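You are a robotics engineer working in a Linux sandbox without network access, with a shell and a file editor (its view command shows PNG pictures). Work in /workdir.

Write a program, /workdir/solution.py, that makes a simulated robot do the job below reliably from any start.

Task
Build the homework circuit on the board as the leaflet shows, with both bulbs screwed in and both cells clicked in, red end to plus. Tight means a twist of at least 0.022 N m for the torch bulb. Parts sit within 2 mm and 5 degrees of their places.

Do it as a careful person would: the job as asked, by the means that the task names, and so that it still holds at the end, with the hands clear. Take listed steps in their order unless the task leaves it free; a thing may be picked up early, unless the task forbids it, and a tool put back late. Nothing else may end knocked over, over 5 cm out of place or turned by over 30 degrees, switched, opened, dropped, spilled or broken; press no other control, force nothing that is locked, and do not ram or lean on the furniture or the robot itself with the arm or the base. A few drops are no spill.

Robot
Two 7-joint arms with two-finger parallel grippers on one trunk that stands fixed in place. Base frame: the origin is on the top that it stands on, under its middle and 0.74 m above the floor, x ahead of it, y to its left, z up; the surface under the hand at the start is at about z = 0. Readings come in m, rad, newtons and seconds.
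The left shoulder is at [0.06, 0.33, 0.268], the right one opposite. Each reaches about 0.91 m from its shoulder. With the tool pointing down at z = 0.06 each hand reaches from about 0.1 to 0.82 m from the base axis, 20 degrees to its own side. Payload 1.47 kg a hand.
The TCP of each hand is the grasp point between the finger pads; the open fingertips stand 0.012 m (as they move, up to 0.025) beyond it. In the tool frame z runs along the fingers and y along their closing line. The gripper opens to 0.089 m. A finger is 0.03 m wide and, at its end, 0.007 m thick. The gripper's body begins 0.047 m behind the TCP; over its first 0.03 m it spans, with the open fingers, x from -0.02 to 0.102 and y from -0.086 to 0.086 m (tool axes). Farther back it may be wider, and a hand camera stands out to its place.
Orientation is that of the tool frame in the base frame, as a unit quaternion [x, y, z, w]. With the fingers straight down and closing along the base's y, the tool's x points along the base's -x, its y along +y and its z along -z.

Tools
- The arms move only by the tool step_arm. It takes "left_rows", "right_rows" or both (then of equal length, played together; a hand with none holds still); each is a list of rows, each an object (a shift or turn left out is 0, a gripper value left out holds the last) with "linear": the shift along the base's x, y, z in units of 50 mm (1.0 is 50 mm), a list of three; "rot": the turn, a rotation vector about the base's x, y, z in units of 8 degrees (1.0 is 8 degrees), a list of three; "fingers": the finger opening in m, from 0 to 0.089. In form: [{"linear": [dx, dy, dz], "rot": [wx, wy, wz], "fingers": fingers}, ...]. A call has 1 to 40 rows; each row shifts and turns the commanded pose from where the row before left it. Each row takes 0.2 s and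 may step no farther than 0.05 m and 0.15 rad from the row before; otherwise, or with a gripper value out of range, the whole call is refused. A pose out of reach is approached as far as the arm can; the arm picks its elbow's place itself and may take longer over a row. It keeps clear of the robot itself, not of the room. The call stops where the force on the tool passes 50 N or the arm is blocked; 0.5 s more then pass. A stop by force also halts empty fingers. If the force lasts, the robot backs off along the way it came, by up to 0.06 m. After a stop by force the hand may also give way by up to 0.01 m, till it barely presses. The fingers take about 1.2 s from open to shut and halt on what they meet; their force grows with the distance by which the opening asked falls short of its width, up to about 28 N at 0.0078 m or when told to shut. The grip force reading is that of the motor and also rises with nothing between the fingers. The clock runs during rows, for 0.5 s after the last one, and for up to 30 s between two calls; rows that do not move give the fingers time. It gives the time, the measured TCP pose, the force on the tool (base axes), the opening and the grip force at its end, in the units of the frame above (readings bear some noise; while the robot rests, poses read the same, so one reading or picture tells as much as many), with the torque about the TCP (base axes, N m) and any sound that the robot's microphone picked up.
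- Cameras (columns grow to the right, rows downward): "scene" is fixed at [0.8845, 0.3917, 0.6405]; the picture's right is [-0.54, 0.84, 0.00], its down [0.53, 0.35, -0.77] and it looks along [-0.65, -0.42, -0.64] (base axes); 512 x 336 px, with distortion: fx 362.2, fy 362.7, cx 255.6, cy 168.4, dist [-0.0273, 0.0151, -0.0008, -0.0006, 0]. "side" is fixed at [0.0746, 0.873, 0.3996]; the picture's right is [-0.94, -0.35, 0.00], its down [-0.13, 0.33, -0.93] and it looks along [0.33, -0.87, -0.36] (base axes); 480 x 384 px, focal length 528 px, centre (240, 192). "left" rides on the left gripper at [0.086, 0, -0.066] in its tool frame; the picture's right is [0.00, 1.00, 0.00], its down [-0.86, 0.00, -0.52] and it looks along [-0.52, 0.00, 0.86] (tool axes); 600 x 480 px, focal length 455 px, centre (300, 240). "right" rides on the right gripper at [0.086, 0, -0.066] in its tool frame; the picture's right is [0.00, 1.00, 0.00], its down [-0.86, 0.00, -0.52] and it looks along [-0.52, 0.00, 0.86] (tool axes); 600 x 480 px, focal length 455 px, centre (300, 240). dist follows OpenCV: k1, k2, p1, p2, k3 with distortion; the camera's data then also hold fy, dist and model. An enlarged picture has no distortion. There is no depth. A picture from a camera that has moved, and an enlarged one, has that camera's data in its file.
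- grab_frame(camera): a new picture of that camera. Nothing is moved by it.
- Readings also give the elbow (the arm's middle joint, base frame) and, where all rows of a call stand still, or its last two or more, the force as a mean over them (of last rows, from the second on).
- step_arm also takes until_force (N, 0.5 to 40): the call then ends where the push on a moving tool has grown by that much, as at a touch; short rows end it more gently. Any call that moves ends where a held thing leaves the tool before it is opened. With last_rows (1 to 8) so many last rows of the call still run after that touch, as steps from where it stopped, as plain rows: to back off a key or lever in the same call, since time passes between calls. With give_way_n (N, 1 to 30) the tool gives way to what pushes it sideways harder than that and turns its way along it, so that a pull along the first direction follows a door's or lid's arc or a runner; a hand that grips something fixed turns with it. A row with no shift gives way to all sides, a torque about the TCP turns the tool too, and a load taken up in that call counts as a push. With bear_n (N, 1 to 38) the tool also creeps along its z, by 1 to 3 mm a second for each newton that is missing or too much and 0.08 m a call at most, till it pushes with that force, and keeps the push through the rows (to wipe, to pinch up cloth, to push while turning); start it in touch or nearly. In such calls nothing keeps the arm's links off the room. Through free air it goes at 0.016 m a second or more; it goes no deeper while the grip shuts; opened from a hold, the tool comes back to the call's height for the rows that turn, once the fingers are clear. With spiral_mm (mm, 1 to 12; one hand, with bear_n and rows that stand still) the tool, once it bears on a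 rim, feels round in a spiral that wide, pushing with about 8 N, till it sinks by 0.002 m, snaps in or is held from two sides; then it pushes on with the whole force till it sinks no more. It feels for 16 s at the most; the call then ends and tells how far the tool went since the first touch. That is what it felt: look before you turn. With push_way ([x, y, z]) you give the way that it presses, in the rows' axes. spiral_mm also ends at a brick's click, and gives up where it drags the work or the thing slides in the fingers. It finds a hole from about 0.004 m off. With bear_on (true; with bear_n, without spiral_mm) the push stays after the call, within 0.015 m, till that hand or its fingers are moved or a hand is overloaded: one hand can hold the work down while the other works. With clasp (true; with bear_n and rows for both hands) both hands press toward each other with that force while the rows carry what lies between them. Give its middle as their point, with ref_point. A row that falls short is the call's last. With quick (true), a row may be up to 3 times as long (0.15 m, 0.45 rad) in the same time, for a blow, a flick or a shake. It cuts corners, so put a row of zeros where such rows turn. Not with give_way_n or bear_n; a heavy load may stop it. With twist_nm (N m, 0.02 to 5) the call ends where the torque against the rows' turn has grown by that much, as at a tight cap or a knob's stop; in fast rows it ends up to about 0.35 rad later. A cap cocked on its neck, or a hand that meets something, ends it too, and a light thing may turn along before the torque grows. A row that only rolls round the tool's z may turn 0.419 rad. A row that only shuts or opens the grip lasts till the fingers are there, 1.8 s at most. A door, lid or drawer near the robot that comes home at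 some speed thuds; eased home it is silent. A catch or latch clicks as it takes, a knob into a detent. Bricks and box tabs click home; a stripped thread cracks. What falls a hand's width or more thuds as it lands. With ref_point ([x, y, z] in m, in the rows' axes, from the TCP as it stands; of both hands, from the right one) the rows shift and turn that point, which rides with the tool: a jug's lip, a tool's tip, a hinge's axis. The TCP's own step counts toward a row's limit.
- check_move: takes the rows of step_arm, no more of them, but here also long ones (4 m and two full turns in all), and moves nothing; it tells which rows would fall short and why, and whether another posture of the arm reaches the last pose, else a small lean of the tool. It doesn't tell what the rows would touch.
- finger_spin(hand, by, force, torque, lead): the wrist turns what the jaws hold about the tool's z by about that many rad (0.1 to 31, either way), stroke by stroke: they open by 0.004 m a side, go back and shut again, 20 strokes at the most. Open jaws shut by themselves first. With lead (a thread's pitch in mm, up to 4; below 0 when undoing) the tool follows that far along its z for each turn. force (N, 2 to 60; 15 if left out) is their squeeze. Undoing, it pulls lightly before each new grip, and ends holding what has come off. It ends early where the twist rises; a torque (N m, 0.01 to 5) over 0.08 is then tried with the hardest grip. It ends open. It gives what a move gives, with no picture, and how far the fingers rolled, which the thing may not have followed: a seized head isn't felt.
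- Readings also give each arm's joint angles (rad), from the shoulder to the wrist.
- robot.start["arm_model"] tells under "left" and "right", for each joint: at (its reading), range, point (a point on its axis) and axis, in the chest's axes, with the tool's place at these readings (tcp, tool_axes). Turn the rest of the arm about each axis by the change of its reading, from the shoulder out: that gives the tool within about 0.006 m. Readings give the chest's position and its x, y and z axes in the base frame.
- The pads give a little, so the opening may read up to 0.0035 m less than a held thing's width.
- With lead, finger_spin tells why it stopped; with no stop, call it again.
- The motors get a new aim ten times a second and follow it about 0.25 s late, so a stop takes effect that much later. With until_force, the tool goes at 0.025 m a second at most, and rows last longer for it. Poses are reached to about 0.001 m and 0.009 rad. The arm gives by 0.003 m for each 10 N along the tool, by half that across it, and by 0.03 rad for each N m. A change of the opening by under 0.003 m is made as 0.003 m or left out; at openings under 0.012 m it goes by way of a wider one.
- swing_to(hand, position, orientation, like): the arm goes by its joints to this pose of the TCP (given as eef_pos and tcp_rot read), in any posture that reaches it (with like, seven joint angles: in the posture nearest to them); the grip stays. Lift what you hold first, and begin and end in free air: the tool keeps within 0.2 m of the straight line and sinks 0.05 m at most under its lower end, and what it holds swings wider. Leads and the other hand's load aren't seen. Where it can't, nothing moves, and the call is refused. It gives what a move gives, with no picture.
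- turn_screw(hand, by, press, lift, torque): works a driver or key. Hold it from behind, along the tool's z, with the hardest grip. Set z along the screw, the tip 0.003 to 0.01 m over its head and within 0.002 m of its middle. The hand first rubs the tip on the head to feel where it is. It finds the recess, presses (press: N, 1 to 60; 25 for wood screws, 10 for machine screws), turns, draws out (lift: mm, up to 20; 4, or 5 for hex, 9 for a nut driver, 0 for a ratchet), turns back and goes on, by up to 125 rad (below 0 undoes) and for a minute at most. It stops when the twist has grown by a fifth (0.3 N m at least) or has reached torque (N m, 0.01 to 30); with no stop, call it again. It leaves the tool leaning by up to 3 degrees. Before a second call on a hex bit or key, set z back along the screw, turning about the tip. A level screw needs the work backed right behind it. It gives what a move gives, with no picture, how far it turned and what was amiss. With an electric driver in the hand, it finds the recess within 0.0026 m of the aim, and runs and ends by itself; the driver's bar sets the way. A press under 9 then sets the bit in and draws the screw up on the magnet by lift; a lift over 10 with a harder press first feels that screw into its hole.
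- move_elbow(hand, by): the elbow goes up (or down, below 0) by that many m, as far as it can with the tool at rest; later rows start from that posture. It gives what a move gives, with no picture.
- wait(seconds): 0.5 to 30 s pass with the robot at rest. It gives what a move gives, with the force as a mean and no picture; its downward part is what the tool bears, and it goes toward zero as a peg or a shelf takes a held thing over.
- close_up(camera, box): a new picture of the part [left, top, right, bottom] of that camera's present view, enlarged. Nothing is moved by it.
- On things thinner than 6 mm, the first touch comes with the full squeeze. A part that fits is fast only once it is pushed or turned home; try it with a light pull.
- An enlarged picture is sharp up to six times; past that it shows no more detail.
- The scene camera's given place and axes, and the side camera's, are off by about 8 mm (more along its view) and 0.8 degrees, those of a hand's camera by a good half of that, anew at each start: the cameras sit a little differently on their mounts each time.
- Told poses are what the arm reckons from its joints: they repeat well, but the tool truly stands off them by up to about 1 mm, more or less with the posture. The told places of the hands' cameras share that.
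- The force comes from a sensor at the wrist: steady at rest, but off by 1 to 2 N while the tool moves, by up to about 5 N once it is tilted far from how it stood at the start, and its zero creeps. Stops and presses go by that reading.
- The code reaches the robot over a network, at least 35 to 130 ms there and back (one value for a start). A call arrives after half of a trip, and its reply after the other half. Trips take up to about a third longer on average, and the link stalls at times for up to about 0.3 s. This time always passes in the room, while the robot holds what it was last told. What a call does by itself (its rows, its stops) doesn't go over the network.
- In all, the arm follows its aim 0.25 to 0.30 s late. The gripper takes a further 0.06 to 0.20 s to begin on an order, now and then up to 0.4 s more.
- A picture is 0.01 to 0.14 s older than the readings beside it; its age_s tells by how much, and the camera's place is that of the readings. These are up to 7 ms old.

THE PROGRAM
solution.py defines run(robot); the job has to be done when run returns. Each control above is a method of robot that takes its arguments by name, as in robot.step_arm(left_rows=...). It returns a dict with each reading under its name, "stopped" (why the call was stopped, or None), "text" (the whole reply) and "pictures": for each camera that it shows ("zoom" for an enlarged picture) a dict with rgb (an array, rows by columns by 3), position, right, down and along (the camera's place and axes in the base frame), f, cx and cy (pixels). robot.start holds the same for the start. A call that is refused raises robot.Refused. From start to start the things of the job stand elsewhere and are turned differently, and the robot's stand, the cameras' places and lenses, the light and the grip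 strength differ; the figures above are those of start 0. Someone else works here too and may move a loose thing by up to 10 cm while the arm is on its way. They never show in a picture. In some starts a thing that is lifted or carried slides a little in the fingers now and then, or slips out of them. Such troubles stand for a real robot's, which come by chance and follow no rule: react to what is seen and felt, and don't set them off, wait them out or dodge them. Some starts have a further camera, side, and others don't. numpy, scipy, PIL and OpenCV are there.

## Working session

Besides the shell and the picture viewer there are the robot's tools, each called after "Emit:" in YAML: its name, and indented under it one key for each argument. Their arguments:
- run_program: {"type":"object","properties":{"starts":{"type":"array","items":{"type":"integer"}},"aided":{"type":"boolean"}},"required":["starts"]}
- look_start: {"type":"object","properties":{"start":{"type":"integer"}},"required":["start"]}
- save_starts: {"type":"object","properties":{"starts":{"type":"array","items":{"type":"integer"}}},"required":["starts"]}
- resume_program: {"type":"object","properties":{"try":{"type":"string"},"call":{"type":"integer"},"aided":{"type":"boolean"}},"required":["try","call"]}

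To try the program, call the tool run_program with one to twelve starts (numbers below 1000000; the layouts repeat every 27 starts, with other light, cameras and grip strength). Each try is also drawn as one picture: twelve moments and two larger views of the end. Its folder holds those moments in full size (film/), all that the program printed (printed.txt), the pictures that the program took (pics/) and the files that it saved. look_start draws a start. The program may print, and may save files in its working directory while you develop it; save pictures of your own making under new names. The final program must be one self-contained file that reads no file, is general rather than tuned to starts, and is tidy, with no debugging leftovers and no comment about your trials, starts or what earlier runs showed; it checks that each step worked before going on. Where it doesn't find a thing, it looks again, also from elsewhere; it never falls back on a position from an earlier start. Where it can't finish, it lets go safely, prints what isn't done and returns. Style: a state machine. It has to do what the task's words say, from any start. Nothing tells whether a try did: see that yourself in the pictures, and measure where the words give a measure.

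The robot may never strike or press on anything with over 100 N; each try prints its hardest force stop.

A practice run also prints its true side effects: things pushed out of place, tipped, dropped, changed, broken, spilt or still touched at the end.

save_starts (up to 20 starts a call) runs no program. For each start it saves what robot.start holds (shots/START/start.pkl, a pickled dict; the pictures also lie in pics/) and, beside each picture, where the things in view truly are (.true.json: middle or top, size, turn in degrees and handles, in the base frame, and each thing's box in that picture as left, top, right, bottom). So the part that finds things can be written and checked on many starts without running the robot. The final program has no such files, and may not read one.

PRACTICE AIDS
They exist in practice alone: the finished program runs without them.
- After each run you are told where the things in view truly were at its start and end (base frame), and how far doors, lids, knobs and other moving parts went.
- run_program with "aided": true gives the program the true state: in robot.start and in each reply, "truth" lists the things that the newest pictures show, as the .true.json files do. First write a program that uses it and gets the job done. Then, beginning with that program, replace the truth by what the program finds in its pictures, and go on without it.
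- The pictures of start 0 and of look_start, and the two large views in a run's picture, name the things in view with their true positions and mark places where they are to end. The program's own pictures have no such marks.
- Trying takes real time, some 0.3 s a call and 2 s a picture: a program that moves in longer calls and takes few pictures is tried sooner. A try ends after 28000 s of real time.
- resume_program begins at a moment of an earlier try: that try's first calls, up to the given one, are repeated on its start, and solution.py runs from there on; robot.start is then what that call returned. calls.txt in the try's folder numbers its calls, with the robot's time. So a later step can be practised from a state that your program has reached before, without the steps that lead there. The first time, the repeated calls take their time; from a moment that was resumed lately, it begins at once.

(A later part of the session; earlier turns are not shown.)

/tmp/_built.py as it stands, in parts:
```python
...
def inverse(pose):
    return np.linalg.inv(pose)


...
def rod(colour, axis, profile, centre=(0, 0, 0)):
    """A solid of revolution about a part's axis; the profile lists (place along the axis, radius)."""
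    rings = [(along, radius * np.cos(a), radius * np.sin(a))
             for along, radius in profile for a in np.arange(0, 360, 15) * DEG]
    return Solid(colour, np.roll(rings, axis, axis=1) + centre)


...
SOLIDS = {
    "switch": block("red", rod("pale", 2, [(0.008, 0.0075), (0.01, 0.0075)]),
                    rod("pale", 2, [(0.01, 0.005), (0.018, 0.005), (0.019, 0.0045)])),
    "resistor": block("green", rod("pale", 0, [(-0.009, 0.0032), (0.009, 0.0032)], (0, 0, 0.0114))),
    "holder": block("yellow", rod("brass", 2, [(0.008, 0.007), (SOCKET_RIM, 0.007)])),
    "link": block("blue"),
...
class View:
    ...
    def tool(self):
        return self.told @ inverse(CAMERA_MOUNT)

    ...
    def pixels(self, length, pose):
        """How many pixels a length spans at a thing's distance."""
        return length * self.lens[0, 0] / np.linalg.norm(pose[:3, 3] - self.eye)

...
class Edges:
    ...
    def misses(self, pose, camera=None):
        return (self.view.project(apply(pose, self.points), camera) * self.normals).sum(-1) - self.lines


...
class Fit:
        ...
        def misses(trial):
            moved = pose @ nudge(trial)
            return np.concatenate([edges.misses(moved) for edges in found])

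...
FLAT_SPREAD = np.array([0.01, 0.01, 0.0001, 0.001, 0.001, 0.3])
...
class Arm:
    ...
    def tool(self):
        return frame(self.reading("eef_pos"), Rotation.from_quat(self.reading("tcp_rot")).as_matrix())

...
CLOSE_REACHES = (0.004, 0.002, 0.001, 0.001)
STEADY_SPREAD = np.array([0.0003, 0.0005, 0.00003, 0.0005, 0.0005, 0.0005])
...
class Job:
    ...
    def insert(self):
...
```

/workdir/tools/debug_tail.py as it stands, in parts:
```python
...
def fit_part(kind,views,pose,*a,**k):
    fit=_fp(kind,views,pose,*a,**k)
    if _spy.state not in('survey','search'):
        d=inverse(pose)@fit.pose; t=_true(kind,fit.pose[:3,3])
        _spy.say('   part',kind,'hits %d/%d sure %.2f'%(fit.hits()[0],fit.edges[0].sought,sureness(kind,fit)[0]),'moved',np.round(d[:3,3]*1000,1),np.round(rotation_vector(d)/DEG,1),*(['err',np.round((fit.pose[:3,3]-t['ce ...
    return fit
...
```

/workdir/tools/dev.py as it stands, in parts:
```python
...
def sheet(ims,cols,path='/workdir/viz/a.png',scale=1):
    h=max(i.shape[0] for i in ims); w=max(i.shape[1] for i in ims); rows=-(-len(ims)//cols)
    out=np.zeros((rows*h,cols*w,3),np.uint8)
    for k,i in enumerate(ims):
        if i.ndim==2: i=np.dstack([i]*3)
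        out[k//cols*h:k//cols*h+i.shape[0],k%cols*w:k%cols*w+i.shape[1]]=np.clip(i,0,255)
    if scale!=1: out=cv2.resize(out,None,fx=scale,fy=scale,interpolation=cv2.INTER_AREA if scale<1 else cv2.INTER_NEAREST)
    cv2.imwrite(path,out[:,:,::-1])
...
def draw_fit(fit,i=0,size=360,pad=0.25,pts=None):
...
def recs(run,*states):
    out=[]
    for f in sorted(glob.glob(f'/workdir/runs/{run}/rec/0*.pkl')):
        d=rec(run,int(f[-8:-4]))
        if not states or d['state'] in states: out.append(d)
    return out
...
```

```bash
cd /workdir && cat src/k_job.py; cat tools/debug_tail.py; cat build.sh; cat tools/dev.py; cat tools/lg.sh; cat tools/show.py
```

```text
# ---------------------------------------------------------------------------------------------------------------------
# The job
# ---------------------------------------------------------------------------------------------------------------------

START_HEIGHT = 0.36
ABOVE_SEAT = 0.015
TOUCH = 4.0
CELL_PUSHES = (20.0, 40.0)
BULB_TWIST = 0.06
BULB_PITCH_MM = 1.8
MOST_SETBACKS = 10
RAISED_SPREAD = np.array([0.004, 0.004, 0.0005, 0.002, 0.01, 0.15])


def load_balls(kind, hold):
    """Balls that cover a held part, in the tool frame."""
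    points = np.concatenate([solid.points for solid in SOLIDS[kind]])
    span = Box.between(points.min(0), points.max(0))
    radius = span.half[1:].max()
    centres = [(x, 0, 0) for x in np.linspace(-1, 1, 5) * (span.half[0] - 0.7 * radius)]
    return np.insert(apply(hold @ span.pose, centres), 3, radius, axis=1)


class Job:
    """A state machine: each state is a method that returns the next state."""

    def __init__(self, robot):
        self.room = Room()
        self.arms = [Arm(robot, hand, self.room) for hand in ("left", "right")]
        self.scout = Scout(robot, self.room)
        self.planner = Planner(self.room)
        self.slots = circuit()
        self.slot = self.move = self.hold = self.seat = self.last_seen = None
        self.surveyed = False
        self.setbacks = self.misses = 0

    def run(self):
        state = self.get_bearings
        while state:
            try:
                state = state()
            except Trouble as trouble:
                print(f"{state.__name__}: {trouble}")
                self.setbacks += 1
                state = self.recover if self.setbacks < MOST_SETBACKS + 4 else None
        for slot in self.slots:
            if not slot.done:
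                print(f"not done: {slot}")

    @property
    def arm(self):
        return self.room.busy

    def loose(self, kind):
        placed = [slot.part for slot in self.slots]
        return [part for part in self.room.parts if part.kind == kind and part not in placed]

    def lose(self, part):
        """Forgets where a part is, and begins the search for it there."""
        if part in self.room.parts:
            self.room.parts.remove(part)
        for slot in self.slots:
            if slot.part is part:
                slot.part, slot.done = None, False
        self.last_seen = part.pose[:3, 3] * (1, 1, 0)
        self.setbacks += 1
        return self.search

    def let_go(self):
        arm, part = self.arm, self.move.part
        part.pose = arm.tool @ self.hold
        arm.set_fingers(self.move.grip.opening(part))
        self.room.parts.append(part)
        self.hold, arm.load = None, NO_LOAD
        arm.lift(HOVER)

    def above_seat(self):
        return (self.arm.tool @ self.hold)[2, 3] - self.seat[2, 3]

    def hover_over(self, place, gap, yaws):
        """Takes the fingers straight above a place on the slot's part, and gives the tool pose at that place."""
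        found = self.planner.from_above(place, gap, yaws, self.slot.part)
        if found is None:
            raise Trouble(f"no hand gets to {self.slot} from above")
        arm, stance = found
        arm.set_fingers(gap)
        arm.travel(stance.hover)
        return stance.tool

    # States: finding out what is where

    def get_bearings(self):
        for arm in self.arms:
            if not arm.line(shift(z=max(START_HEIGHT - arm.tool[2, 3], 0)) @ arm.aim, stride=0.03):
                raise Trouble(f"the {arm.hand} arm did not rise")
            arm.rest = arm.posture
        self.room.expect(self.scout.rough_board())
        for arm in self.arms:
            arm.find_rest()
        return self.survey

    def survey(self):
        views = self.scout.calibrate_from_afar() + self.scout.sweep(0)
        self.room.carve(views)
        self.scout.calibrate_closely()
        self.scout.complete(views, 1, fallen=False)
        self.room.expect(self.room.board)
        self.room.carve(views)
        self.surveyed = True
        return self.choose

    def search(self):
        if not self.scout.complete(self.scout.circle(self.last_seen), 0, fallen=True):
            print(f"not found: {', '.join(self.scout.missing())}")
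        return self.choose

    def choose(self):
        waiting = [slot for slot in self.slots if not slot.done]
        if not waiting or self.setbacks >= MOST_SETBACKS:
            return self.finish
        for self.slot in (slot for slot in waiting if slot.step == waiting[0].step):
            if self.slot.part:
                return self.fasten()
            self.move = self.planner.plan(self.loose(self.slot.kind), self.slot)
            if self.move:
                return self.approach
        print(f"there is no way to fill {self.slot}")
        self.setbacks += 3
        for part in self.loose(self.slot.kind):
            return self.lose(part)
        self.last_seen = self.room.board[:3, 3]
        return self.search

    # States: moving a part

    def approach(self):
        arm, part, grip = self.move.arm, self.move.part, self.move.grip
        arm.set_fingers(grip.opening(part))
        arm.travel(self.move.pick.hover)
        spread = RAISED_SPREAD if flat_on_table(part.kind, part.pose) is None else flat_spread(part.pose)
        pose = self.scout.part_in(arm.look(), part, part.pose, spread)
        if pose is None:
            print(f"the {part.kind} is not where it was")
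            return self.lose(part)
        part.pose = pose
        if self.planner.stance(arm, grip.tool(part), grip.opening(part), (part,)) is None:
            raise Trouble(f"there is no room for the fingers at the {part.kind}")
        return self.grasp

    def grasp(self):
        arm, part, grip = self.arm, self.move.part, self.move.grip
        tool = grip.tool(part)
        self.planner.failures.append(tool)
        if not (arm.line(shift(z=HOVER) @ tool, stride=0.005) and arm.lower(tool, TOUCH)):
            raise Trouble(f"the fingers met something on their way to the {part.kind}")
        arm.set_fingers(grip.width(part) - (0.006 if part.kind == "bulb" else 0.012))
        if not -0.0035 < arm.gap - grip.width(part) < 0.002:
            raise Trouble(f"the fingers closed to {arm.gap:.4f} m on the {part.kind}")
        self.planner.failures.pop()
        view = arm.look()
        self.hold = inverse(tool) @ part.pose
        self.hold[[0, 2], 3] = (inverse(view.tool) @ part.pose)[[0, 2], 3]
        self.room.parts.remove(part)
        arm.load, self.misses = load_balls(part.kind, self.hold), 0
        if not arm.lift(HOVER):
            raise Trouble(f"the {part.kind} did not come up: {arm.reply['stopped']}")
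        return self.carry

    def carry(self):
        self.arm.travel(self.move.place.hover)
        return self.align if self.move.slot else self.lay_down

    def lay_down(self):
        arm, part = self.arm, self.move.part
        tool = self.move.goal @ inverse(self.hold)
        if arm.lower(shift(z=0.01) @ tool, TOUCH):
            arm.lower(shift(z=-0.004) @ tool, TOUCH, stride=0.001)
        if arm.gap < self.move.grip.width(part) - 0.004 or arm.tool[2, 3] > tool[2, 3] + 0.012:
            raise Trouble(f"the {part.kind} did not get down to the table")
        self.let_go()
        part.pose = self.move.goal
        self.setbacks += 1
        return self.choose

    def align(self):
        arm, kind, gripped = self.arm, self.move.part.kind, self.hold
        on_board = inverse(self.room.board) @ self.move.goal
        for height in (ABOVE_SEAT + 0.005, ABOVE_SEAT):
            view = arm.look()
            self.hold = hold_in(view, kind, gripped)
            fit = self.scout.board_in(view, [Part(kind, view.tool @ self.hold)])
            self.seat = (fit.pose if fit else self.room.board) @ on_board
            goal = shift(z=height) @ self.seat @ inverse(self.hold)
            if not arm.lower(goal if height > ABOVE_SEAT else goal @ inverse(view.tool) @ arm.aim, TOUCH):
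                raise Trouble(f"the {kind} met something above its place")
        return self.insert

    def insert(self):
        arm, part = self.arm, self.move.part
        deep_enough = 0.0075 if part.kind == "cell" else 0.002
        arm.lower(shift(z=-ABOVE_SEAT - 0.003) @ arm.aim, TOUCH, stride=0.001)
        if self.above_seat() > deep_enough:
            arm.step([{}] * 3, bear_n=6, spiral_mm=3, push_way=[0, 0, -1])
            arm.aim = arm.tool
        if self.above_seat() > deep_enough or arm.gap < self.move.grip.width(part) - 0.004:
            raise Trouble(f"the {part.kind} stays {self.above_seat():.4f} m above its seat")
        self.let_go()
        part.pose, self.slot.part = self.move.goal, part
        return self.fasten()

    def fasten(self):
        return {"cell": self.press, "bulb": self.screw}.get(self.slot.kind, self.check)

    def press(self):
        cell = self.slot.part
        self.arm.look()
        tool = self.hover_over(cell.pose[:3, 3] + (0, 0, CELL_RADIUS), 0.0, heading(cell.pose) + np.array([0, np.pi]))
        arm = self.arm
        arm.lower(shift(z=0.012) @ tool, TOUCH)
        for push in CELL_PUSHES:
            arm.lower(shift(z=-0.016) @ tool, push, stride=0.001)
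        arm.lift(HOVER)
        arm.set_fingers(0.03)
        return self.check

    def screw(self):
        bulb, opening = self.slot.part, 2 * (GLASS_RADIUS + FINGER_ROOM)
        tool = self.hover_over(bulb.pose[:3, 3] - (0, 0, 0.004), opening, np.arange(0, 360, 20) * DEG)
        arm = self.arm
        self.scout.part_in(arm.look(), bulb, bulb.pose, FREE_SPREAD * (0.01, 0.3, 0.3, 0.01, 0.1, 0.03))
        if not arm.lower(tool, TOUCH):
            raise Trouble("the fingers met something on their way to the bulb")
        arm.call("finger_spin", hand=arm.hand, by=20, force=20, torque=BULB_TWIST, lead=BULB_PITCH_MM)
        arm.aim = arm.tool
        arm.lift(HOVER)
        bulb.pose = shift(z=-BULB_THREAD) @ bulb.pose
        return self.check

    def check(self):
        part, view = self.slot.part, self.arm.look()
        fit = self.scout.board_in(view)
        seat = (fit.pose if fit else self.room.board) @ inverse(self.room.board) @ part.pose
        pose = self.scout.part_in(view, part, seat, FLAT_SPREAD if part.kind != "bulb" else FLAT_SPREAD[[2, 0, 1, 3, 4, 4]])
        if pose is None or not close_to(pose, seat, 0.002, 4 * DEG):
            print(f"{self.slot} does not look right")
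        self.slot.done, self.setbacks = True, 0
        return self.choose

    # States: mishaps and the end

    def recover(self):
        if not self.surveyed:
            return self.get_bearings if self.setbacks < 3 else self.finish
        arm = self.arm
        if arm is None:
            return self.choose
        if self.hold is None:
            if arm.tool[2, 3] < 0.08:
                arm.set_fingers(min(arm.gap + 2 * FINGER_ROOM, WIDE_OPEN))
                arm.lift(HOVER)
            return self.choose
        part = self.move.part
        part.pose = arm.tool @ self.hold
        if arm.tool[2, 3] < 0.08:
            arm.lift(0.03)
        if arm.gap < self.move.grip.width(part) - 0.004:
            self.hold, arm.load = None, NO_LOAD
            return self.lose(part)
        self.misses += 1
        return self.carry if self.misses < 2 and self.setbacks < MOST_SETBACKS else self.put_aside

    def put_aside(self):
        move = self.move
        held = (move.arm, move.grip, Stance(move.part.pose @ inverse(self.hold), move.arm.posture, 0.0))
        self.move = self.planner.by_way_of_table(move.part, self.slot, [held])[0] or move
        self.planner.failures.append(move.place.tool)
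        return self.carry

    def finish(self):
        for arm in self.arms:
            arm.park()


def run(robot):
    Job(robot).run()


# ---- DEBUG ----
import pickle as _pk, time as _tm, os as _os
_KIND={'blue link':'link','red switch block':'switch','green resistor block':'resistor','yellow bulb holder':'holder','red-tipped cell':'cell','torch bulb':'bulb'}
class _Spy:
    def __init__(s,robot):
        s.r=robot; s.start=robot.start; s.Refused=robot.Refused; s.n=0; s.job=None; s.state=''; s.log=open('log.txt','w',buffering=1); s.t0=_tm.time(); s.truth=None; s.pics=0
        _os.makedirs('rec',exist_ok=True); _pk.dump(dict(robot.start),open('rec/start.pkl','wb'))
    def say(s,*a): print(*a,file=s.log)
    def __getattr__(s,name):
        def f(**k):
            s.n+=1
            try: r=getattr(s.r,name)(**k)
            except s.Refused as e:
                s.say(s.n,name,'REFUSED',e,{a:np.round(b,3).tolist() for a,b in k.items() if a in('position','like')},'from',s.job.arm.posture.tolist(),'clear',s.job.arm.clearance(np.linspace(s.job.arm.posture,k['like'],5)).round(3) if 'like' in k else '')
                if name=='swing_to' and _os.environ.get('X','1'):
                    a=s.job.arm; rows=a.rows_to(a.chain.tool_pose(np.array(k['like'])),0.03); s.say('   check_move',s.r.check_move(**{a.hand+'_rows':rows})['text'][:600].replace('\n',' | '))
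                raise
            j=s.job
            if name in('grab_frame','close_up'):
                s.truth=r.get('truth'); s.pics+=1
                m=j.move
                _pk.dump(dict(n=s.n,state=s.state,cam=k['camera'],pic=list(r['pictures'].values())[0],truth=s.truth,hold=j.hold,board=j.room.board,
                    cams={a.hand:(a.camera.offset,a.camera.gains) for a in j.arms},gaps={a.hand:a.gap for a in j.arms},tools={a.hand:a.tool for a in j.arms},aims={a.hand:a.aim for a in j.arms},postures={a.hand:a.posture for a in j.arms},
                    parts=[(p.kind,p.pose) for p in j.room.parts],part=m and (m.part.kind,m.part.pose),goal=m and m.goal,grip=m and tuple(vars(m.grip).values())),open('rec/%04d.pkl'%s.n,'wb'))
                s.say(s.n,name,k['camera'])
            else:
                h=k.get('hand') or ('left' if 'left_rows' in k else 'right')
                o={a:b for a,b in k.items() if a not in('hand','position','orientation','like','left_rows','right_rows')}
                heard=[l for l in r['text'].split('\n') if l.startswith('heard') or 'since the first' in l or 'rolled' in l or 'strokes' in l]
                if name!='swing_to' or r['stopped'] or heard:
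                    s.say(s.n,name,h[0],len(k.get(h+'_rows',())),o or '',np.round(r[h+'_eef_pos'],4).tolist(),'F',np.round(r[h+'_contact_force'],1).tolist(),'gap',r[h+'_finger_gap'],r[h+'_gripper_force'],r['stopped'] or '',*heard)
            return r
        return f
def _true(kind,near):
    t=_spy.truth
    c=[x for x in (t or []) if _KIND.get(x['name'])==kind]
    return min(c,key=lambda x:np.linalg.norm(np.array(x['centre'])-near),default=None)
def _wrap_state(name):
    g=getattr(Job,name)
    def f(self):
        _spy.state=name; m=self.move
        _spy.say('==',name,'t=%.0f'%(_tm.time()-_spy.t0),*([m.part.kind,m.arm.hand,m.grip,'slot' if m.slot else 'TABLE','cost %.1f'%m.cost,np.round(m.part.pose[:3,3],3),'->',np.round(m.goal[:3,3],3)] if name=='approach' else []))
        try: return g(self)
        except Trouble as e: _spy.say('!! TROUBLE',e); raise
    f.__name__=name; setattr(Job,name,f)
for _n in 'get_bearings survey choose approach search grasp carry lay_down align insert check screw recover finish inspect put_aside press'.split():
    if hasattr(Job,_n): _wrap_state(_n)
_fp=fit_part
def fit_part(kind,views,pose,*a,**k):
    fit=_fp(kind,views,pose,*a,**k)
    if _spy.state not in('survey','search'):
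        d=inverse(pose)@fit.pose; t=_true(kind,fit.pose[:3,3])
        _spy.say('   part',kind,'hits %d/%d sure %.2f'%(fit.hits()[0],fit.edges[0].sought,sureness(kind,fit)[0]),'moved',np.round(d[:3,3]*1000,1),np.round(rotation_vector(d)/DEG,1),*(['err',np.round((fit.pose[:3,3]-t['centre']+(0,0,{'switch':.0055,'resistor':.0033,'holder':.005}.get(kind,0)))*1000,1),'yaw %.1f/%s'%(heading(fit.pose)/DEG,t['yaw'])] if t else []))
    return fit
_fb=fit_board
def fit_board(view,pose,*a,**k):
    fit=_fb(view,pose,*a,**k); d=inverse(pose)@fit.pose
    _spy.say('   board share %.2f n %d'%(fit.share,fit.edges[0].sought),'moved',np.round(d[:3,3]*1000,1),np.round(rotation_vector(d)/DEG,2))
    return fit
_cal=calibrate
def calibrate(fits):
    b=_cal(fits); _spy.say('   calibrated',np.round(b[:3,3],4),round(heading(b)/DEG,2),[(np.round(a.camera.offset[:3,3]*1000,1),np.round(rotation_vector(a.camera.offset)/DEG,2)) for a in _spy.job.arms],np.round([np.median(abs(f.edges[0].misses(b))) for f in fits],1)); return b
def run(robot):
    global _spy
    _spy=_Spy(robot)
    if _RESUME:
        base='/workdir/runs/%s/rec/'%_RESUME[0]; ld=lambda f:_pk.load(open(base+f,'rb')); _spy.start=ld('start.pkl'); _pk.dump(_spy.start,open('rec/start.pkl','wb'))
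    job=_spy.job=Job(_spy)
    if _RESUME:
        r=ld('room.pkl'); d=ld('%04d.pkl'%_RESUME[1]); room=job.room; room.expect(r['board']); room.heights=r['heights']; room.to_wood=r['to_wood']; room.measure()
        room.parts=[Part(*p) for p in d['parts']]; job.surveyed=True; _spy.n=_RESUME[2]
        for a,q in zip(job.arms,r['rests']):
            a.rest=q; a.reply=robot.start if a.hand+'_eef_pos' in robot.start else robot.wait(seconds=0.5); a.aim=a.tool; a.camera.offset,a.camera.gains=d['cams'][a.hand]
            if abs(a.posture-q).max()>0.1: room.busy=a
        for sl in job.slots:
            for p in room.parts:
                if p.kind==sl.kind and np.linalg.norm(p.pose[:3,3]-(room.board@sl.pose)[:3,3])<0.006: sl.part=p; sl.done=True
        job.get_bearings=_START(job) if '_START' in globals() else job.choose
    try: job.run()
    finally:
        _pk.dump(dict(heights=job.room.heights,to_wood=job.room.to_wood,origin=job.room.origin,board=job.room.board,parts=[(p.kind,p.pose) for p in job.room.parts],rests=[a.rest for a in job.arms]),open('rec/room.pkl','wb'))
    print('real %.0f s, %d calls, %d pictures'%(_tm.time()-_spy.t0,_spy.n,_spy.pics))
#!/bin/sh
# build.sh [debug [RUN RECNUMBER CALL [extra.py]]]
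cd /workdir; cat src/[a-y]_*.py > solution.py
if [ "$1" = debug ]; then cat tools/debug_tail.py >> solution.py
 if [ -n "$2" ]; then echo "_RESUME=('$2',$3,$4)" >> solution.py; else echo "_RESUME=None" >> solution.py; fi
 [ -n "$5" ] && cat $5 >> solution.py
fi
python -c "import ast;ast.parse(open('solution.py').read())"; wc -l solution.py
import glob, pickle, time, json, os, sys
_src=''.join(open(f).read() for f in sorted(glob.glob('/workdir/src/[a-y]_*.py')))
open('/tmp/_built.py','w').write(_src)
exec(compile(_src,'/tmp/_built.py','exec'))
np.set_printoptions(precision=3,suppress=True,linewidth=200)
def start_of(st): return pickle.load(open(f'/workdir/shots/{st}/start.pkl','rb'))
def sheet(ims,cols,path='/workdir/viz/a.png',scale=1):
    h=max(i.shape[0] for i in ims); w=max(i.shape[1] for i in ims); rows=-(-len(ims)//cols)
    out=np.zeros((rows*h,cols*w,3),np.uint8)
    for k,i in enumerate(ims):
        if i.ndim==2: i=np.dstack([i]*3)
        out[k//cols*h:k//cols*h+i.shape[0],k%cols*w:k%cols*w+i.shape[1]]=np.clip(i,0,255)
    if scale!=1: out=cv2.resize(out,None,fx=scale,fy=scale,interpolation=cv2.INTER_AREA if scale<1 else cv2.INTER_NEAREST)
    cv2.imwrite(path,out[:,:,::-1])
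SURV=[f for f in sorted(glob.glob('/workdir/runs/01[2-9]_*/survey.pkl'))]
def load_survey(f,cal=True):
    d=pickle.load(open(f,'rb')); cams={'left':Camera(),'right':Camera()}
    d['views']=[View(r['pic'],cams[r['hand']],r['gap']) for r in d['rec']]; d['cams']=cams; d['name']=f.split('/')[-2]
    tr={}
    for r in d['rec']:
        t=r['truth']
        for x in (t if isinstance(t,list) else t['things'] if t else []): tr[x['name'],tuple(x['centre'])]=x
    d['truth']=list(tr.values())
    if cal:
        c=f.replace('survey.pkl','cal.pkl')
        if os.path.exists(c) and cal!='redo':
            d['board'],o=pickle.load(open(c,'rb'))
            for h in cams: cams[h].offset,cams[h].gains=o[h]
        else:
            o=calibrate(d['views'],d['B']); d['board']=o[0] if isinstance(o,tuple) else o; d['found']=o
            pickle.dump((d['board'],{h:(cams[h].offset,cams[h].gains) for h in cams}),open(c,'wb'))
    return d
KIND={'blue link':'link','red switch block':'switch','green resistor block':'resistor','yellow bulb holder':'holder','red-tipped cell':'cell','torch bulb':'bulb'}
def truth_pose(t):
    k=KIND[t['name']]; c=np.array(t['centre'],float)
    if k in('cell','bulb'): return shift(*c)@turn(z=t['yaw']*DEG)
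    return shift(c[0],c[1],c[2]-t['size'][2]/2+0.008)@turn(z=t['yaw']*DEG)
def draw_fit(fit,i=0,size=360,pad=0.25,pts=None):
    e=fit.edges[i]; v=e.view; p=v.project(apply(fit.pose,e.points if pts is None else pts))
    if not len(p): p=v.project(fit.pose[None,:3,3])+[[-30,-30],[30,30]]
    c=(p.min(0)+p.max(0))/2; r=np.ptp(p,axis=0).max()*(0.5+pad)+3; k=size/(2*r)
    im=cv2.warpAffine(v.rgb,np.array([[k,0,-(c[0]-r)*k],[0,k,-(c[1]-r)*k]]),(size,size),flags=cv2.INTER_CUBIC)
    im=(255*(im/255)**0.7).astype(np.uint8)
    p=v.project(apply(fit.pose,e.points)); m=e.misses(fit.pose)
    for a,n,mm in zip(p,e.normals,m):
        A=((a-c+r)*k*16).astype(int); Bq=((a-n*mm-c+r)*k*16).astype(int)
        cv2.line(im,tuple(A),tuple(Bq),(255,0,255),1,cv2.LINE_AA,4); cv2.circle(im,tuple(A),16,(0,255,0) if abs(mm)<1.3 else (255,255,255),-1,cv2.LINE_AA,4)
    cv2.putText(im,'%.2f'%fit.share,(2,14),0,0.5,(255,255,0),1)
    return im
class FakeRobot:
    class Refused(Exception): pass
    def __init__(s,start): s.start=start
def draw_room(room,k=2):
    h=room.heights; im=cv2.applyColorMap(np.clip(h/0.3*235+20,0,255).astype(np.uint8),cv2.COLORMAP_TURBO)[:,:,::-1]*(h>0)[...,None]
    im[(room.to_wood==0)&(h==0)]=(110,90,70); im=cv2.resize(im,None,fx=k,fy=k,interpolation=cv2.INTER_NEAREST)
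    px=lambda P:(((P[:,:2]-room.origin)/CELL_SIZE+.5)*k)[:,::-1].round().astype(np.int32)
    for b in room.board_boxes()+[b for p in room.parts for b in p.boxes()[:2]]: cv2.polylines(im,[cv2.convexHull(px(b.corners()))],True,(255,255,255),1)
    for c,r,t in room.columns(): cv2.circle(im,tuple(px(c[None])[0]),int(r/CELL_SIZE*k),(255,255,255),1)
    return np.ascontiguousarray(im[::-1,::-1])
def room_of(f):
    d=load_survey(f); room=Room(); rb=FakeRobot(d['start']); arms=[Arm(rb,h,room) for h in ('left','right')]
    room.expect(d['board']); room.parts=[Part(*a) for a in pickle.load(open(f.replace('survey.pkl','parts.pkl'),'rb'))][:13]
    room.carve(d['views']); return d,room
def rec(run,n):
    d=pickle.load(open(f'/workdir/runs/{run}/rec/{n:04d}.pkl','rb')); h=d['cam']
    d['view']=View(d['pic'],Camera(*d['cams'][h]),d['gaps'][h]) if h in d['cams'] else View(d['pic'],Camera()); return d
def recs(run,*states):
    out=[]
    for f in sorted(glob.glob(f'/workdir/runs/{run}/rec/0*.pkl')):
        d=rec(run,int(f[-8:-4]))
        if not states or d['state'] in states: out.append(d)
    return out
def crop(view,centre,r,size=400,gamma=0.7):
    c=view.project(np.asarray(centre)); k=size/(2*r)
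    im=cv2.warpAffine(view.rgb,np.array([[k,0,-(c[0]-r)*k],[0,k,-(c[1]-r)*k]]),(size,size),flags=cv2.INTER_CUBIC)
    return (255*(im/255)**gamma).astype(np.uint8),(lambda P:(view.project(P)-c+r)*k)
def room_at(run,n=None):
    r=pickle.load(open(f'/workdir/runs/{run}/rec/room.pkl','rb')); st=pickle.load(open(f'/workdir/runs/{run}/rec/start.pkl','rb'))
    room=Room(); rb=FakeRobot(st); arms=[Arm(rb,h,room) for h in ('left','right')]
    room.expect(r['board']); room.origin=r['origin']; room.places=room.origin+np.moveaxis(np.mgrid[:275,:400],0,-1)*CELL_SIZE; room.heights=r['heights']; room.to_wood=r['to_wood']; room.measure()
    room.parts=[Part(*p) for p in (r['parts'] if n is None else rec(run,n)['parts'])]
    for a,q in zip(arms,r['rests']): a.rest=q; a.reply=dict(a.reply); a.reply[a.hand+'_joint angles']=q
    return room
#!/bin/sh
# lg.sh run from to : short log
sed -n "${2:-1},${3:-9999}p" /workdir/runs/$1/log.txt | grep -v "^[0-9]* grab_frame\|step_arm . [12]  " | sed "s/step_arm //; s/'until_force'/uf/; s/; the commanded pose.*row's line[^h]*//; s/stopped in row/STOP/; s/(left hand): //; s/(right hand): //; s/the force on the tool changed by as much as was asked/force/; s/Grip(by_ends=/G(/; s/flipped=//; s/False/F/g; s/True/T/g" | cut -c1-${W:-200}
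import sys; sys.path.insert(0,'/workdir/tools')
from dev import *
run=sys.argv[1]; ims=[]
for n in sys.argv[2:]:
    n=int(n)
    while not os.path.exists(f'/workdir/runs/{run}/rec/{n:04d}.pkl'): n+=1
    d=rec(run,n); im=(255*(d['view'].rgb/255)**0.8).astype(np.uint8); cv2.putText(im,'%d %s %s'%(n,d['state'],d['cam']),(2,16),0,0.6,(255,255,0),2); ims.append(im)
sheet(ims,3 if len(ims)>4 else 2,scale=0.7 if len(ims)>4 else 0.85)
```

```bash
cd /workdir && cat /tmp/x1.py; ls runs; W=220 tools/lg.sh 015_start1 | grep -n "==\|!!\|REFUSED" | sed -n 1,60p
```

```text
MOST_SETBACKS=2
003_start0
004_start0
005_start0
006_start0
007_start0
008_start0
009_start0
010_start0
011_start0
012_start0
013_start1
013_start14
013_start15
013_start17
013_start23
013_start3
013_start4
013_start9
014_start0
014_start9
015_start0
015_start1
015_start4
015_start9
016_start9
1:== get_bearings t=0
4:== survey t=10
16:== choose t=104
17:== approach t=105 switch left G(F, F, lean=30, offset=0.0) slot cost 3.1 [0.185 0.448 0.008] -> [0.385 0.351 0.02 ]
19:== search t=115
20:== choose t=126
21:== approach t=131 switch left G(F, T, lean=-15, offset=0.0) slot cost 4.3 [0.143 0.491 0.008] -> [0.385 0.351 0.02 ]
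23:== grasp t=138
26:== carry t=146
27:== align t=151
36:== insert t=157
39:== check t=165
42:== choose t=165
43:== approach t=166 resistor left G(F, T, lean=-15, offset=-0.006) slot cost 2.1 [0.252 0.59  0.008] -> [0.28  0.386 0.02 ]
45:== grasp t=171
48:== carry t=179
49:== align t=181
58:== insert t=186
61:== check t=194
64:== choose t=195
65:== approach t=195 holder right G(F, F, lean=-30, offset=0.0) slot cost 1.3 [0.244 0.057 0.008] -> [0.315 0.421 0.02 ]
67:== grasp t=206
70:== carry t=215
71:== align t=223
80:== insert t=228
83:== check t=237
86:== choose t=238
87:== approach t=243 holder left G(F, F, lean=30, offset=0.0) slot cost 6.3 [0.157 0.348 0.008] -> [0.245 0.421 0.02 ]
88:179 swing_to REFUSED it found no way there; nothing moved
89:!! TROUBLE swing_to was refused: it found no way there; nothing moved
90:== recover t=258
91:== choose t=258
92:== approach t=260 holder left G(F, F, lean=30, offset=0.0) slot cost 6.3 [0.157 0.348 0.008] -> [0.245 0.421 0.02 ]
93:182 swing_to REFUSED it found no way there; nothing moved
94:!! TROUBLE swing_to was refused: it found no way there; nothing moved
95:== recover t=263
96:== choose t=263
97:== approach t=265 holder left G(F, F, lean=30, offset=0.0) slot cost 6.3 [0.157 0.348 0.008] -> [0.245 0.421 0.02 ]
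98:185 swing_to REFUSED it found no way there; nothing moved
99:!! TROUBLE swing_to was refused: it found no way there; nothing moved
100:== recover t=268
101:== choose t=268
102:== approach t=270 holder left G(F, F, lean=30, offset=0.0) slot cost 6.3 [0.157 0.348 0.008] -> [0.245 0.421 0.02 ]
103:188 swing_to REFUSED it found no way there; nothing moved
104:!! TROUBLE swing_to was refused: it found no way there; nothing moved
105:== recover t=273
106:== choose t=273
107:== approach t=275 holder left G(F, F, lean=30, offset=0.0) slot cost 6.3 [0.157 0.348 0.008] -> [0.245 0.421 0.02 ]
108:191 swing_to REFUSED it found no way there; nothing moved
109:!! TROUBLE swing_to was refused: it found no way there; nothing moved
110:== recover t=277
111:== choose t=277
112:== approach t=280 holder left G(F, F, lean=30, offset=0.0) slot cost 6.3 [0.157 0.348 0.008] -> [0.245 0.421 0.02 ]
113:194 swing_to REFUSED it found no way there; nothing moved
114:!! TROUBLE swing_to was refused: it found no way there; nothing moved
115:== recover t=282
116:== choose t=282
117:== approach t=285 holder left G(F, F, lean=30, offset=0.0) slot cost 6.3 [0.157 0.348 0.008] -> [0.245 0.421 0.02 ]
118:197 swing_to REFUSED it found no way there; nothing moved
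119:!! TROUBLE swing_to was refused: it found no way there; nothing moved
```

```bash
cd /workdir && W=230 tools/lg.sh 015_start0 | grep -A60 "approach.*cell" | sed -n 1,125p
```

```text
== approach t=487 cell left G(F, F, lean=0, offset=0.0) slot cost 1.2 [ 0.123 -0.102  0.007] -> [0.385 0.019 0.023]
   part cell hits 50/59 sure 0.85 moved [ 1.4  0.7 -0. ] [-0.  -0.   0.2] err [-0.3 -0.8 -0. ] yaw -180.0/180.0
== grasp t=500
334 l 15 {uf: 4.0} [0.1215, -0.103, 0.0281] F [-0.1, 0.3, -0.1] gap 0.0231 0.0 
338 l 7  [0.1213, -0.1022, 0.0833] F [-0.1, 0.1, -0.5] gap 0.0143 28.4 
== carry t=509
== align t=511
   part cell hits 37/57 sure 0.58 moved [-0. -0. -0.] [-0.  0.  0.] err [-0.2 -0.7 -0.4] yaw -90.2/-90.0
   part cell hits 37/57 sure 0.56 moved [-0.2 -0.   0.3] [-0.   0.6  0. ] err [-0.2 -0.5 -0.1] yaw -90.2/-90.0
   board share 0.94 n 49 moved [-0.4 -0.7 -0.4] [0.02 0.06 0.03]
341 l 10 {uf: 4.0} [0.3854, 0.0189, 0.064] F [-0.2, 0.2, -0.4] gap 0.0141 28.2 
   part cell hits 22/47 sure 0.41 moved [ 0.  -0.1  0. ] [ 0. -0.  0.] err [-0.5 -1.7 -0.2] yaw -90.4/-90.0
   part cell hits 24/57 sure 0.38 moved [ 0.5 -0.  -0.5] [-0.  -1.1  0. ] err [-0.5 -2.2 -0.6] yaw -90.4/-90.0
   board share 0.94 n 31 moved [-0.4 -0.8 -0.1] [ 0.06 -0.01  0.06]
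343 l 3 {uf: 4.0} [0.3837, 0.0191, 0.0585] F [-0.2, 0.1, -0.2] gap 0.0141 27.7 
== insert t=517
344 l 19 {uf: 4.0} [0.3843, 0.0191, 0.0498] F [0.2, 0.3, -0.2] gap 0.0141 27.6 STOP 12 forcehe tool got
347 l 7  [0.3836, 0.0188, 0.1053] F [-0.2, 0.0, -0.3] gap 0.0229 0.1 
== press t=523
353 l 12 {uf: 4.0} [0.3846, 0.0195, 0.0663] F [-0.2, 0.2, 0.0] gap 0.0 22.9 
354 l 29 {uf: 20.0} [0.3858, 0.0191, 0.054] F [-0.4, 0.5, 1.0] gap 0.0 22.6 STOP 22 forcehe tool got heard: snap
355 l 17 {uf: 40.0} [0.3854, 0.0189, 0.0537] F [-8.9, 12.3, 35.3] gap 0.0 21.9 
356 l 7  [0.3835, 0.0197, 0.0931] F [-0.2, 0.3, -0.2] gap 0.0 22.3 
== check t=545
   board share 0.98 n 56 moved [-0.4 -0.5 -0.5] [-0.06 -0.08  0.04]
   part cell hits 34/60 sure 0.57 moved [-0.9  0.4 -0. ] [ 0.  -0.  -0.1] err [-0.  -0.2 -0.4] yaw -90.2/-90.0
== choose t=546
== approach t=546 cell left G(F, F, lean=0, offset=0.006) slot cost 1.6 [ 0.191 -0.07   0.007] -> [0.385 0.089 0.023]
   part cell hits 52/60 sure 0.87 moved [ 1.6 -0.3 -0. ] [-0.  0. -0.] err [-0.9 -0.2 -0. ] yaw -131.8/-132.0
== grasp t=551
366 l 15 {uf: 4.0} [0.1866, -0.0761, 0.0285] F [-0.2, 0.3, 0.0] gap 0.0229 0.1 
370 l 7  [0.1862, -0.0759, 0.0836] F [-0.2, 0.3, -0.4] gap 0.0141 28.1 
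== carry t=559
== align t=561
   part cell hits 25/48 sure 0.48 moved [0.2 0.2 0. ] [ 0. -0. -0.] err [ 0.5 -1.  -0.4] yaw -90.2/-90.0
   part cell hits 23/47 sure 0.45 moved [ 1.1  0.1 -1. ] [ 0.  -1.7 -0. ] err [ 0.4 -1.8 -1.5] yaw -90.2/-90.0
   board share 0.95 n 39 moved [-0.2 -0.8 -0.4] [0.   0.07 0.04]
373 l 10 {uf: 4.0} [0.3854, 0.0826, 0.0642] F [-0.1, 0.2, -0.4] gap 0.0141 28.1 
   part cell hits 35/57 sure 0.53 moved [ 0.1  0.  -0. ] [ 0. -0. -0.] err [-0.2 -1.   0.2] yaw -90.1/-90.0
   part cell hits 37/57 sure 0.56 moved [ 1.2 -0.  -1.4] [ 0.  -1.7 -0. ] err [-0.2 -2.1 -1.1] yaw -90.1/-90.0
   board share 0.95 n 22 moved [-0.4 -0.8 -0.5] [ 0.03 -0.03 -0.01]
375 l 3 {uf: 4.0} [0.3839, 0.0829, 0.0593] F [-0.1, 0.4, -0.5] gap 0.0141 27.4 
== insert t=566
376 l 19 {uf: 4.0} [0.3846, 0.0834, 0.0496] F [0.5, 0.3, -1.1] gap 0.0141 27.9 STOP 13 forcehe tool got
379 l 7  [0.384, 0.0833, 0.1056] F [-0.2, 0.2, -0.2] gap 0.0231 0.1 
== press t=572
392 r 12 {uf: 4.0} [0.3859, 0.0888, 0.0668] F [-0.3, 0.4, -0.3] gap 0.0 20.5 
393 r 29 {uf: 20.0} [0.3866, 0.0886, 0.0547] F [0.6, 0.8, 0.8] gap 0.0 21.0 STOP 24 forcehe tool got heard: snap
394 r 18 {uf: 40.0} [0.3858, 0.0893, 0.0543] F [-5.8, -11.3, 29.1] gap 0.0 21.6 
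395 r 7  [0.3836, 0.0889, 0.0947] F [-0.2, 0.7, -0.5] gap 0.0 20.1 
== check t=603
   board share 1.00 n 22 moved [-0.5  0.7 -0.5] [-0.02  0.03 -0.05]
   part cell hits 39/60 sure 0.65 moved [-1.4  0.5  0. ] [-0.  -0.   0.2] err [ 0.2  1.3 -0.5] yaw -90.0/-90.0
== choose t=603
== approach t=605 bulb left G(T, T, lean=0, offset=-0.011) TABLE cost 1.8 [ 0.479 -0.143  0.007] -> [ 0.46  -0.041  0.007]
   part bulb hits 47/47 sure 1.00 moved [-1.  1.  0.] [-0.  -0.  -0.4] err [ 1.5 -6.6 -0.8] yaw 112.4/-158.0
== grasp t=621
411 l 15 {uf: 4.0} [0.4661, -0.1433, 0.0283] F [-0.1, 0.3, -0.2] gap 0.0381 0.0 
415 l 7  [0.4663, -0.1429, 0.0842] F [-0.1, 0.2, -0.3] gap 0.0293 15.8 
== carry t=630
== lay_down t=633
418 l 13 {uf: 4.0} [0.4533, -0.0294, 0.0393] F [-0.2, 0.3, -0.2] gap 0.0293 16.0 
419 l 16 {uf: 4.0} [0.4532, -0.0299, 0.0286] F [-0.3, 0.3, 0.3] gap 0.0293 16.2 STOP 15 forcehe tool got
422 l 7  [0.4533, -0.0301, 0.0837] F [-0.3, 0.1, -0.3] gap 0.0385 0.1 
== choose t=644
== approach t=644 bulb left G(F, T, lean=50, offset=0.0) slot cost 2.3 [ 0.46  -0.041  0.007] -> [0.315 0.019 0.052]
   part bulb hits 13/48 sure 0.08 moved [-0.1  4.3 -0. ] [  0.   -0.  -19.9] err [-1.8 -7.5 -0.8] yaw 40.1/147.0
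== search t=653
== choose t=673
== approach t=674 bulb left G(F, T, lean=50, offset=0.0) slot cost 2.5 [ 0.455 -0.036  0.007] -> [0.315 0.019 0.052]
   part bulb hits 47/47 sure 1.00 moved [-1.6 -0.3  0. ] [ 0.  -0.   0.1] err [-3.  -6.9 -0.9] yaw 63.0/147.0
== grasp t=689
461 l 15 {uf: 4.0} [0.4504, -0.0458, 0.0295] F [-0.3, 0.4, -0.3] gap 0.0244 0.0 
465 l 7  [0.4505, -0.0459, 0.0844] F [-0.3, 0.4, -0.3] gap 0.0147 16.9 
== carry t=698
== align t=703
   part bulb hits 30/36 sure 0.77 moved [ 0.2  0.1 -0. ] [ 0.  0. -0.] err [-0.6 -0.3  5.3] yaw -119.1/134.0
   part bulb hits 25/40 sure 0.58 moved [-0.2 -0.2  1. ] [ -0.  -28.5  -0. ] err [ 0.2 -1.   5.6] yaw -20.1/134.0
   board share 0.92 n 65 moved [-0.4 -0.  -0.4] [ 0.12 -0.04 -0.01]
469 l 10 {uf: 4.0} [0.3358, 0.0121, 0.08] F [0.1, 0.2, -0.4] gap 0.0147 16.5 
   part bulb hits 26/36 sure 0.72 moved [0.3 0.1 0. ] [ 0. -0.  0.] err [-0.3 -0.2  5.4] yaw -54.5/134.0
   part bulb hits 24/39 sure 0.62 moved [ 0.7 -0.2 -0.3] [  0.  -27.6  -0. ] err [-0.7 -0.4  5. ] yaw -19.9/134.0
   board share 0.87 n 63 moved [-0.6 -0.1 -0.5] [ 0.14 -0.04 -0.05]
471 l 3 {uf: 4.0} [0.3349, 0.0118, 0.0754] F [0.0, 0.2, -0.5] gap 0.0147 17.3 
== insert t=710
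472 l 19 {uf: 4.0} [0.3356, 0.0109, 0.0597] F [0.2, 0.3, 0.4] gap 0.0147 16.4 STOP 19 forcehe tool got
475 l 7  [0.3354, 0.0115, 0.115] F [0.0, 0.1, -0.6] gap 0.0235 0.0 
== screw t=718
```

```bash
cd /workdir && cat > /tmp/t1.py <<'E'
import sys; sys.path.insert(0,'tools')
from dev import *
ims=[]
for d in recs('015_start0','check','align','approach'):
    if d['part'][0]!='cell': continue
    v=d['view']
    pose=d['goal'] if d['state']=='check' else v.tool@d['hold'] if d['state']=='align' else d['part'][1]
    fit=fit_part('cell',[v],pose,FLAT_SPREAD if d['state']!='align' else STEADY_SPREAD,CLOSE_REACHES)
    im=draw_fit(fit,size=420); cv2.putText(im,'%d %s'%(d['n'],d['state']),(100,14),0,0.5,(255,255,0),1); ims.append(im)
sheet(ims[:8],4)
E
python /tmp/t1.py
```

```text
(no output)
```

View /workdir/viz/a.png

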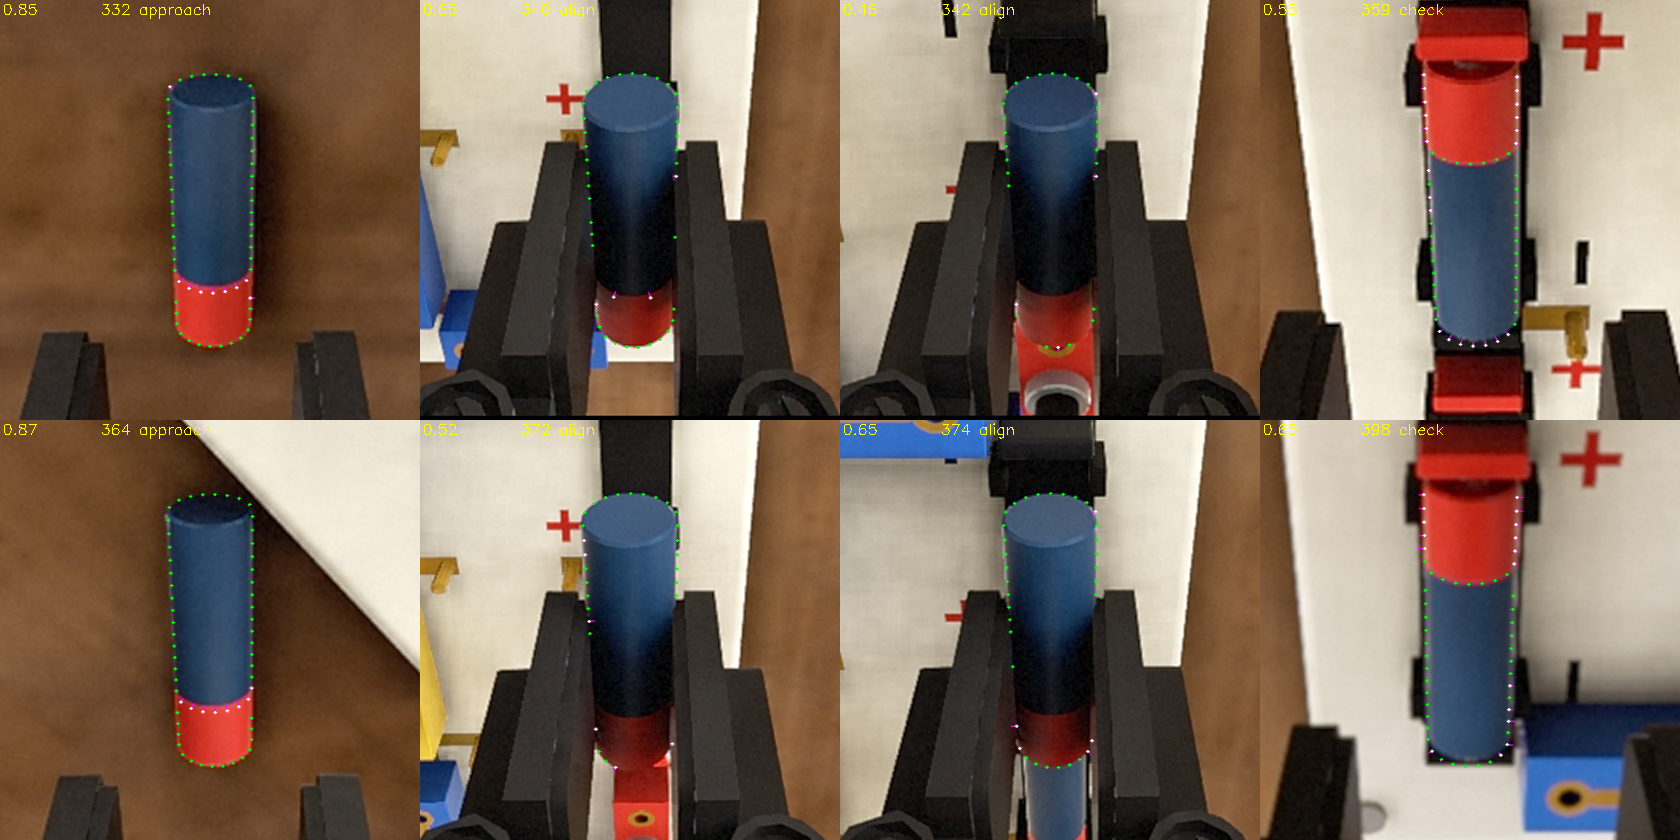

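```bash
cd /workdir && cat > /tmp/t2.py <<'E'
import sys; sys.path.insert(0,'tools')
from dev import *
import dev
from scipy.optimize import minimize
D=[]
for run in ('015_start0','014_start0','014_start9'):
  for d in recs(run,'check','approach'):
    if d['part'] and d['part'][0]=='cell':
        pose=d['goal'] if d['state']=='check' else d['part'][1]
        f=fit_part('cell',[d['view']],pose,FLAT_SPREAD,CLOSE_REACHES)
        if f.share>0.45: D.append((d['view'],pose,d['state'],run))
print(len(D)); print([t for t in d['truth'] if 'cell' in t['name']][:1])
def score(b,e,rb,rr,show=False):
    SOLIDS['cell'][:]=[rod('blue',0,[(-0.025,rb),(b,rb)]),rod('red',0,[(b,rr),(e,rr)])]
    s=[]
    for v,p,st,run in D:
        f=fit_part('cell',[v],p,FLAT_SPREAD,CLOSE_REACHES); m=f.edges[0].misses(f.pose)/v.pixels(0.001,f.pose)
        s.append(np.exp(-(m/0.25)**2).sum()/f.edges[0].sought)
        if show: print(run,st,round(f.share,2),np.round((inverse(p)@f.pose)[:3,3]*1000,1))
    return np.mean(s)
x=[0.011,0.0236,0.007,0.007]
for it in range(2):
  for i,vals in enumerate((np.arange(0.008,0.0121,0.00025),np.arange(0.022,0.0256,0.00025),np.arange(0.0067,0.0076,0.0001),np.arange(0.0067,0.0077,0.0001))):
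    ss=[score(*(x[:i]+[v]+x[i+1:])) for v in vals]; x[i]=vals[np.argmax(ss)]; print(i,x,round(max(ss),3))
score(*x,show=True)
E
python /tmp/t2.py
```

```text
5
[{'name': 'red-tipped cell', 'centre': [0.064, -0.196, 0.007], 'size': [0.05, 0.014, 0.014], 'yaw': -140.0, 'tilt': 0, 'foot_top_z': [0.0, 0.014]}]
0 [np.float64(0.009750000000000002), 0.0236, 0.007, 0.007] 0.497
1 [np.float64(0.009750000000000002), np.float64(0.02325), 0.007, 0.007] 0.502
2 [np.float64(0.009750000000000002), np.float64(0.02325), np.float64(0.006900000000000001), 0.007] 0.512
3 [np.float64(0.009750000000000002), np.float64(0.02325), np.float64(0.006900000000000001), np.float64(0.0072000000000000015)] 0.523
0 [np.float64(0.009750000000000002), np.float64(0.02325), np.float64(0.006900000000000001), np.float64(0.0072000000000000015)] 0.523
1 [np.float64(0.009750000000000002), np.float64(0.023), np.float64(0.006900000000000001), np.float64(0.0072000000000000015)] 0.532
2 [np.float64(0.009750000000000002), np.float64(0.023), np.float64(0.006900000000000001), np.float64(0.0072000000000000015)] 0.532
3 [np.float64(0.009750000000000002), np.float64(0.023), np.float64(0.006900000000000001), np.float64(0.007400000000000002)] 0.533
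015_start0 approach 0.95 [1.4 0.7 0. ]
015_start0 check 0.86 [ 1. -0.  0.]
015_start0 approach 0.95 [ 1.7 -0.3 -0. ]
015_start0 check 0.63 [-0.4  0.2  0. ]
014_start0 approach 0.93 [-0.4  0.5 -0.1]
```

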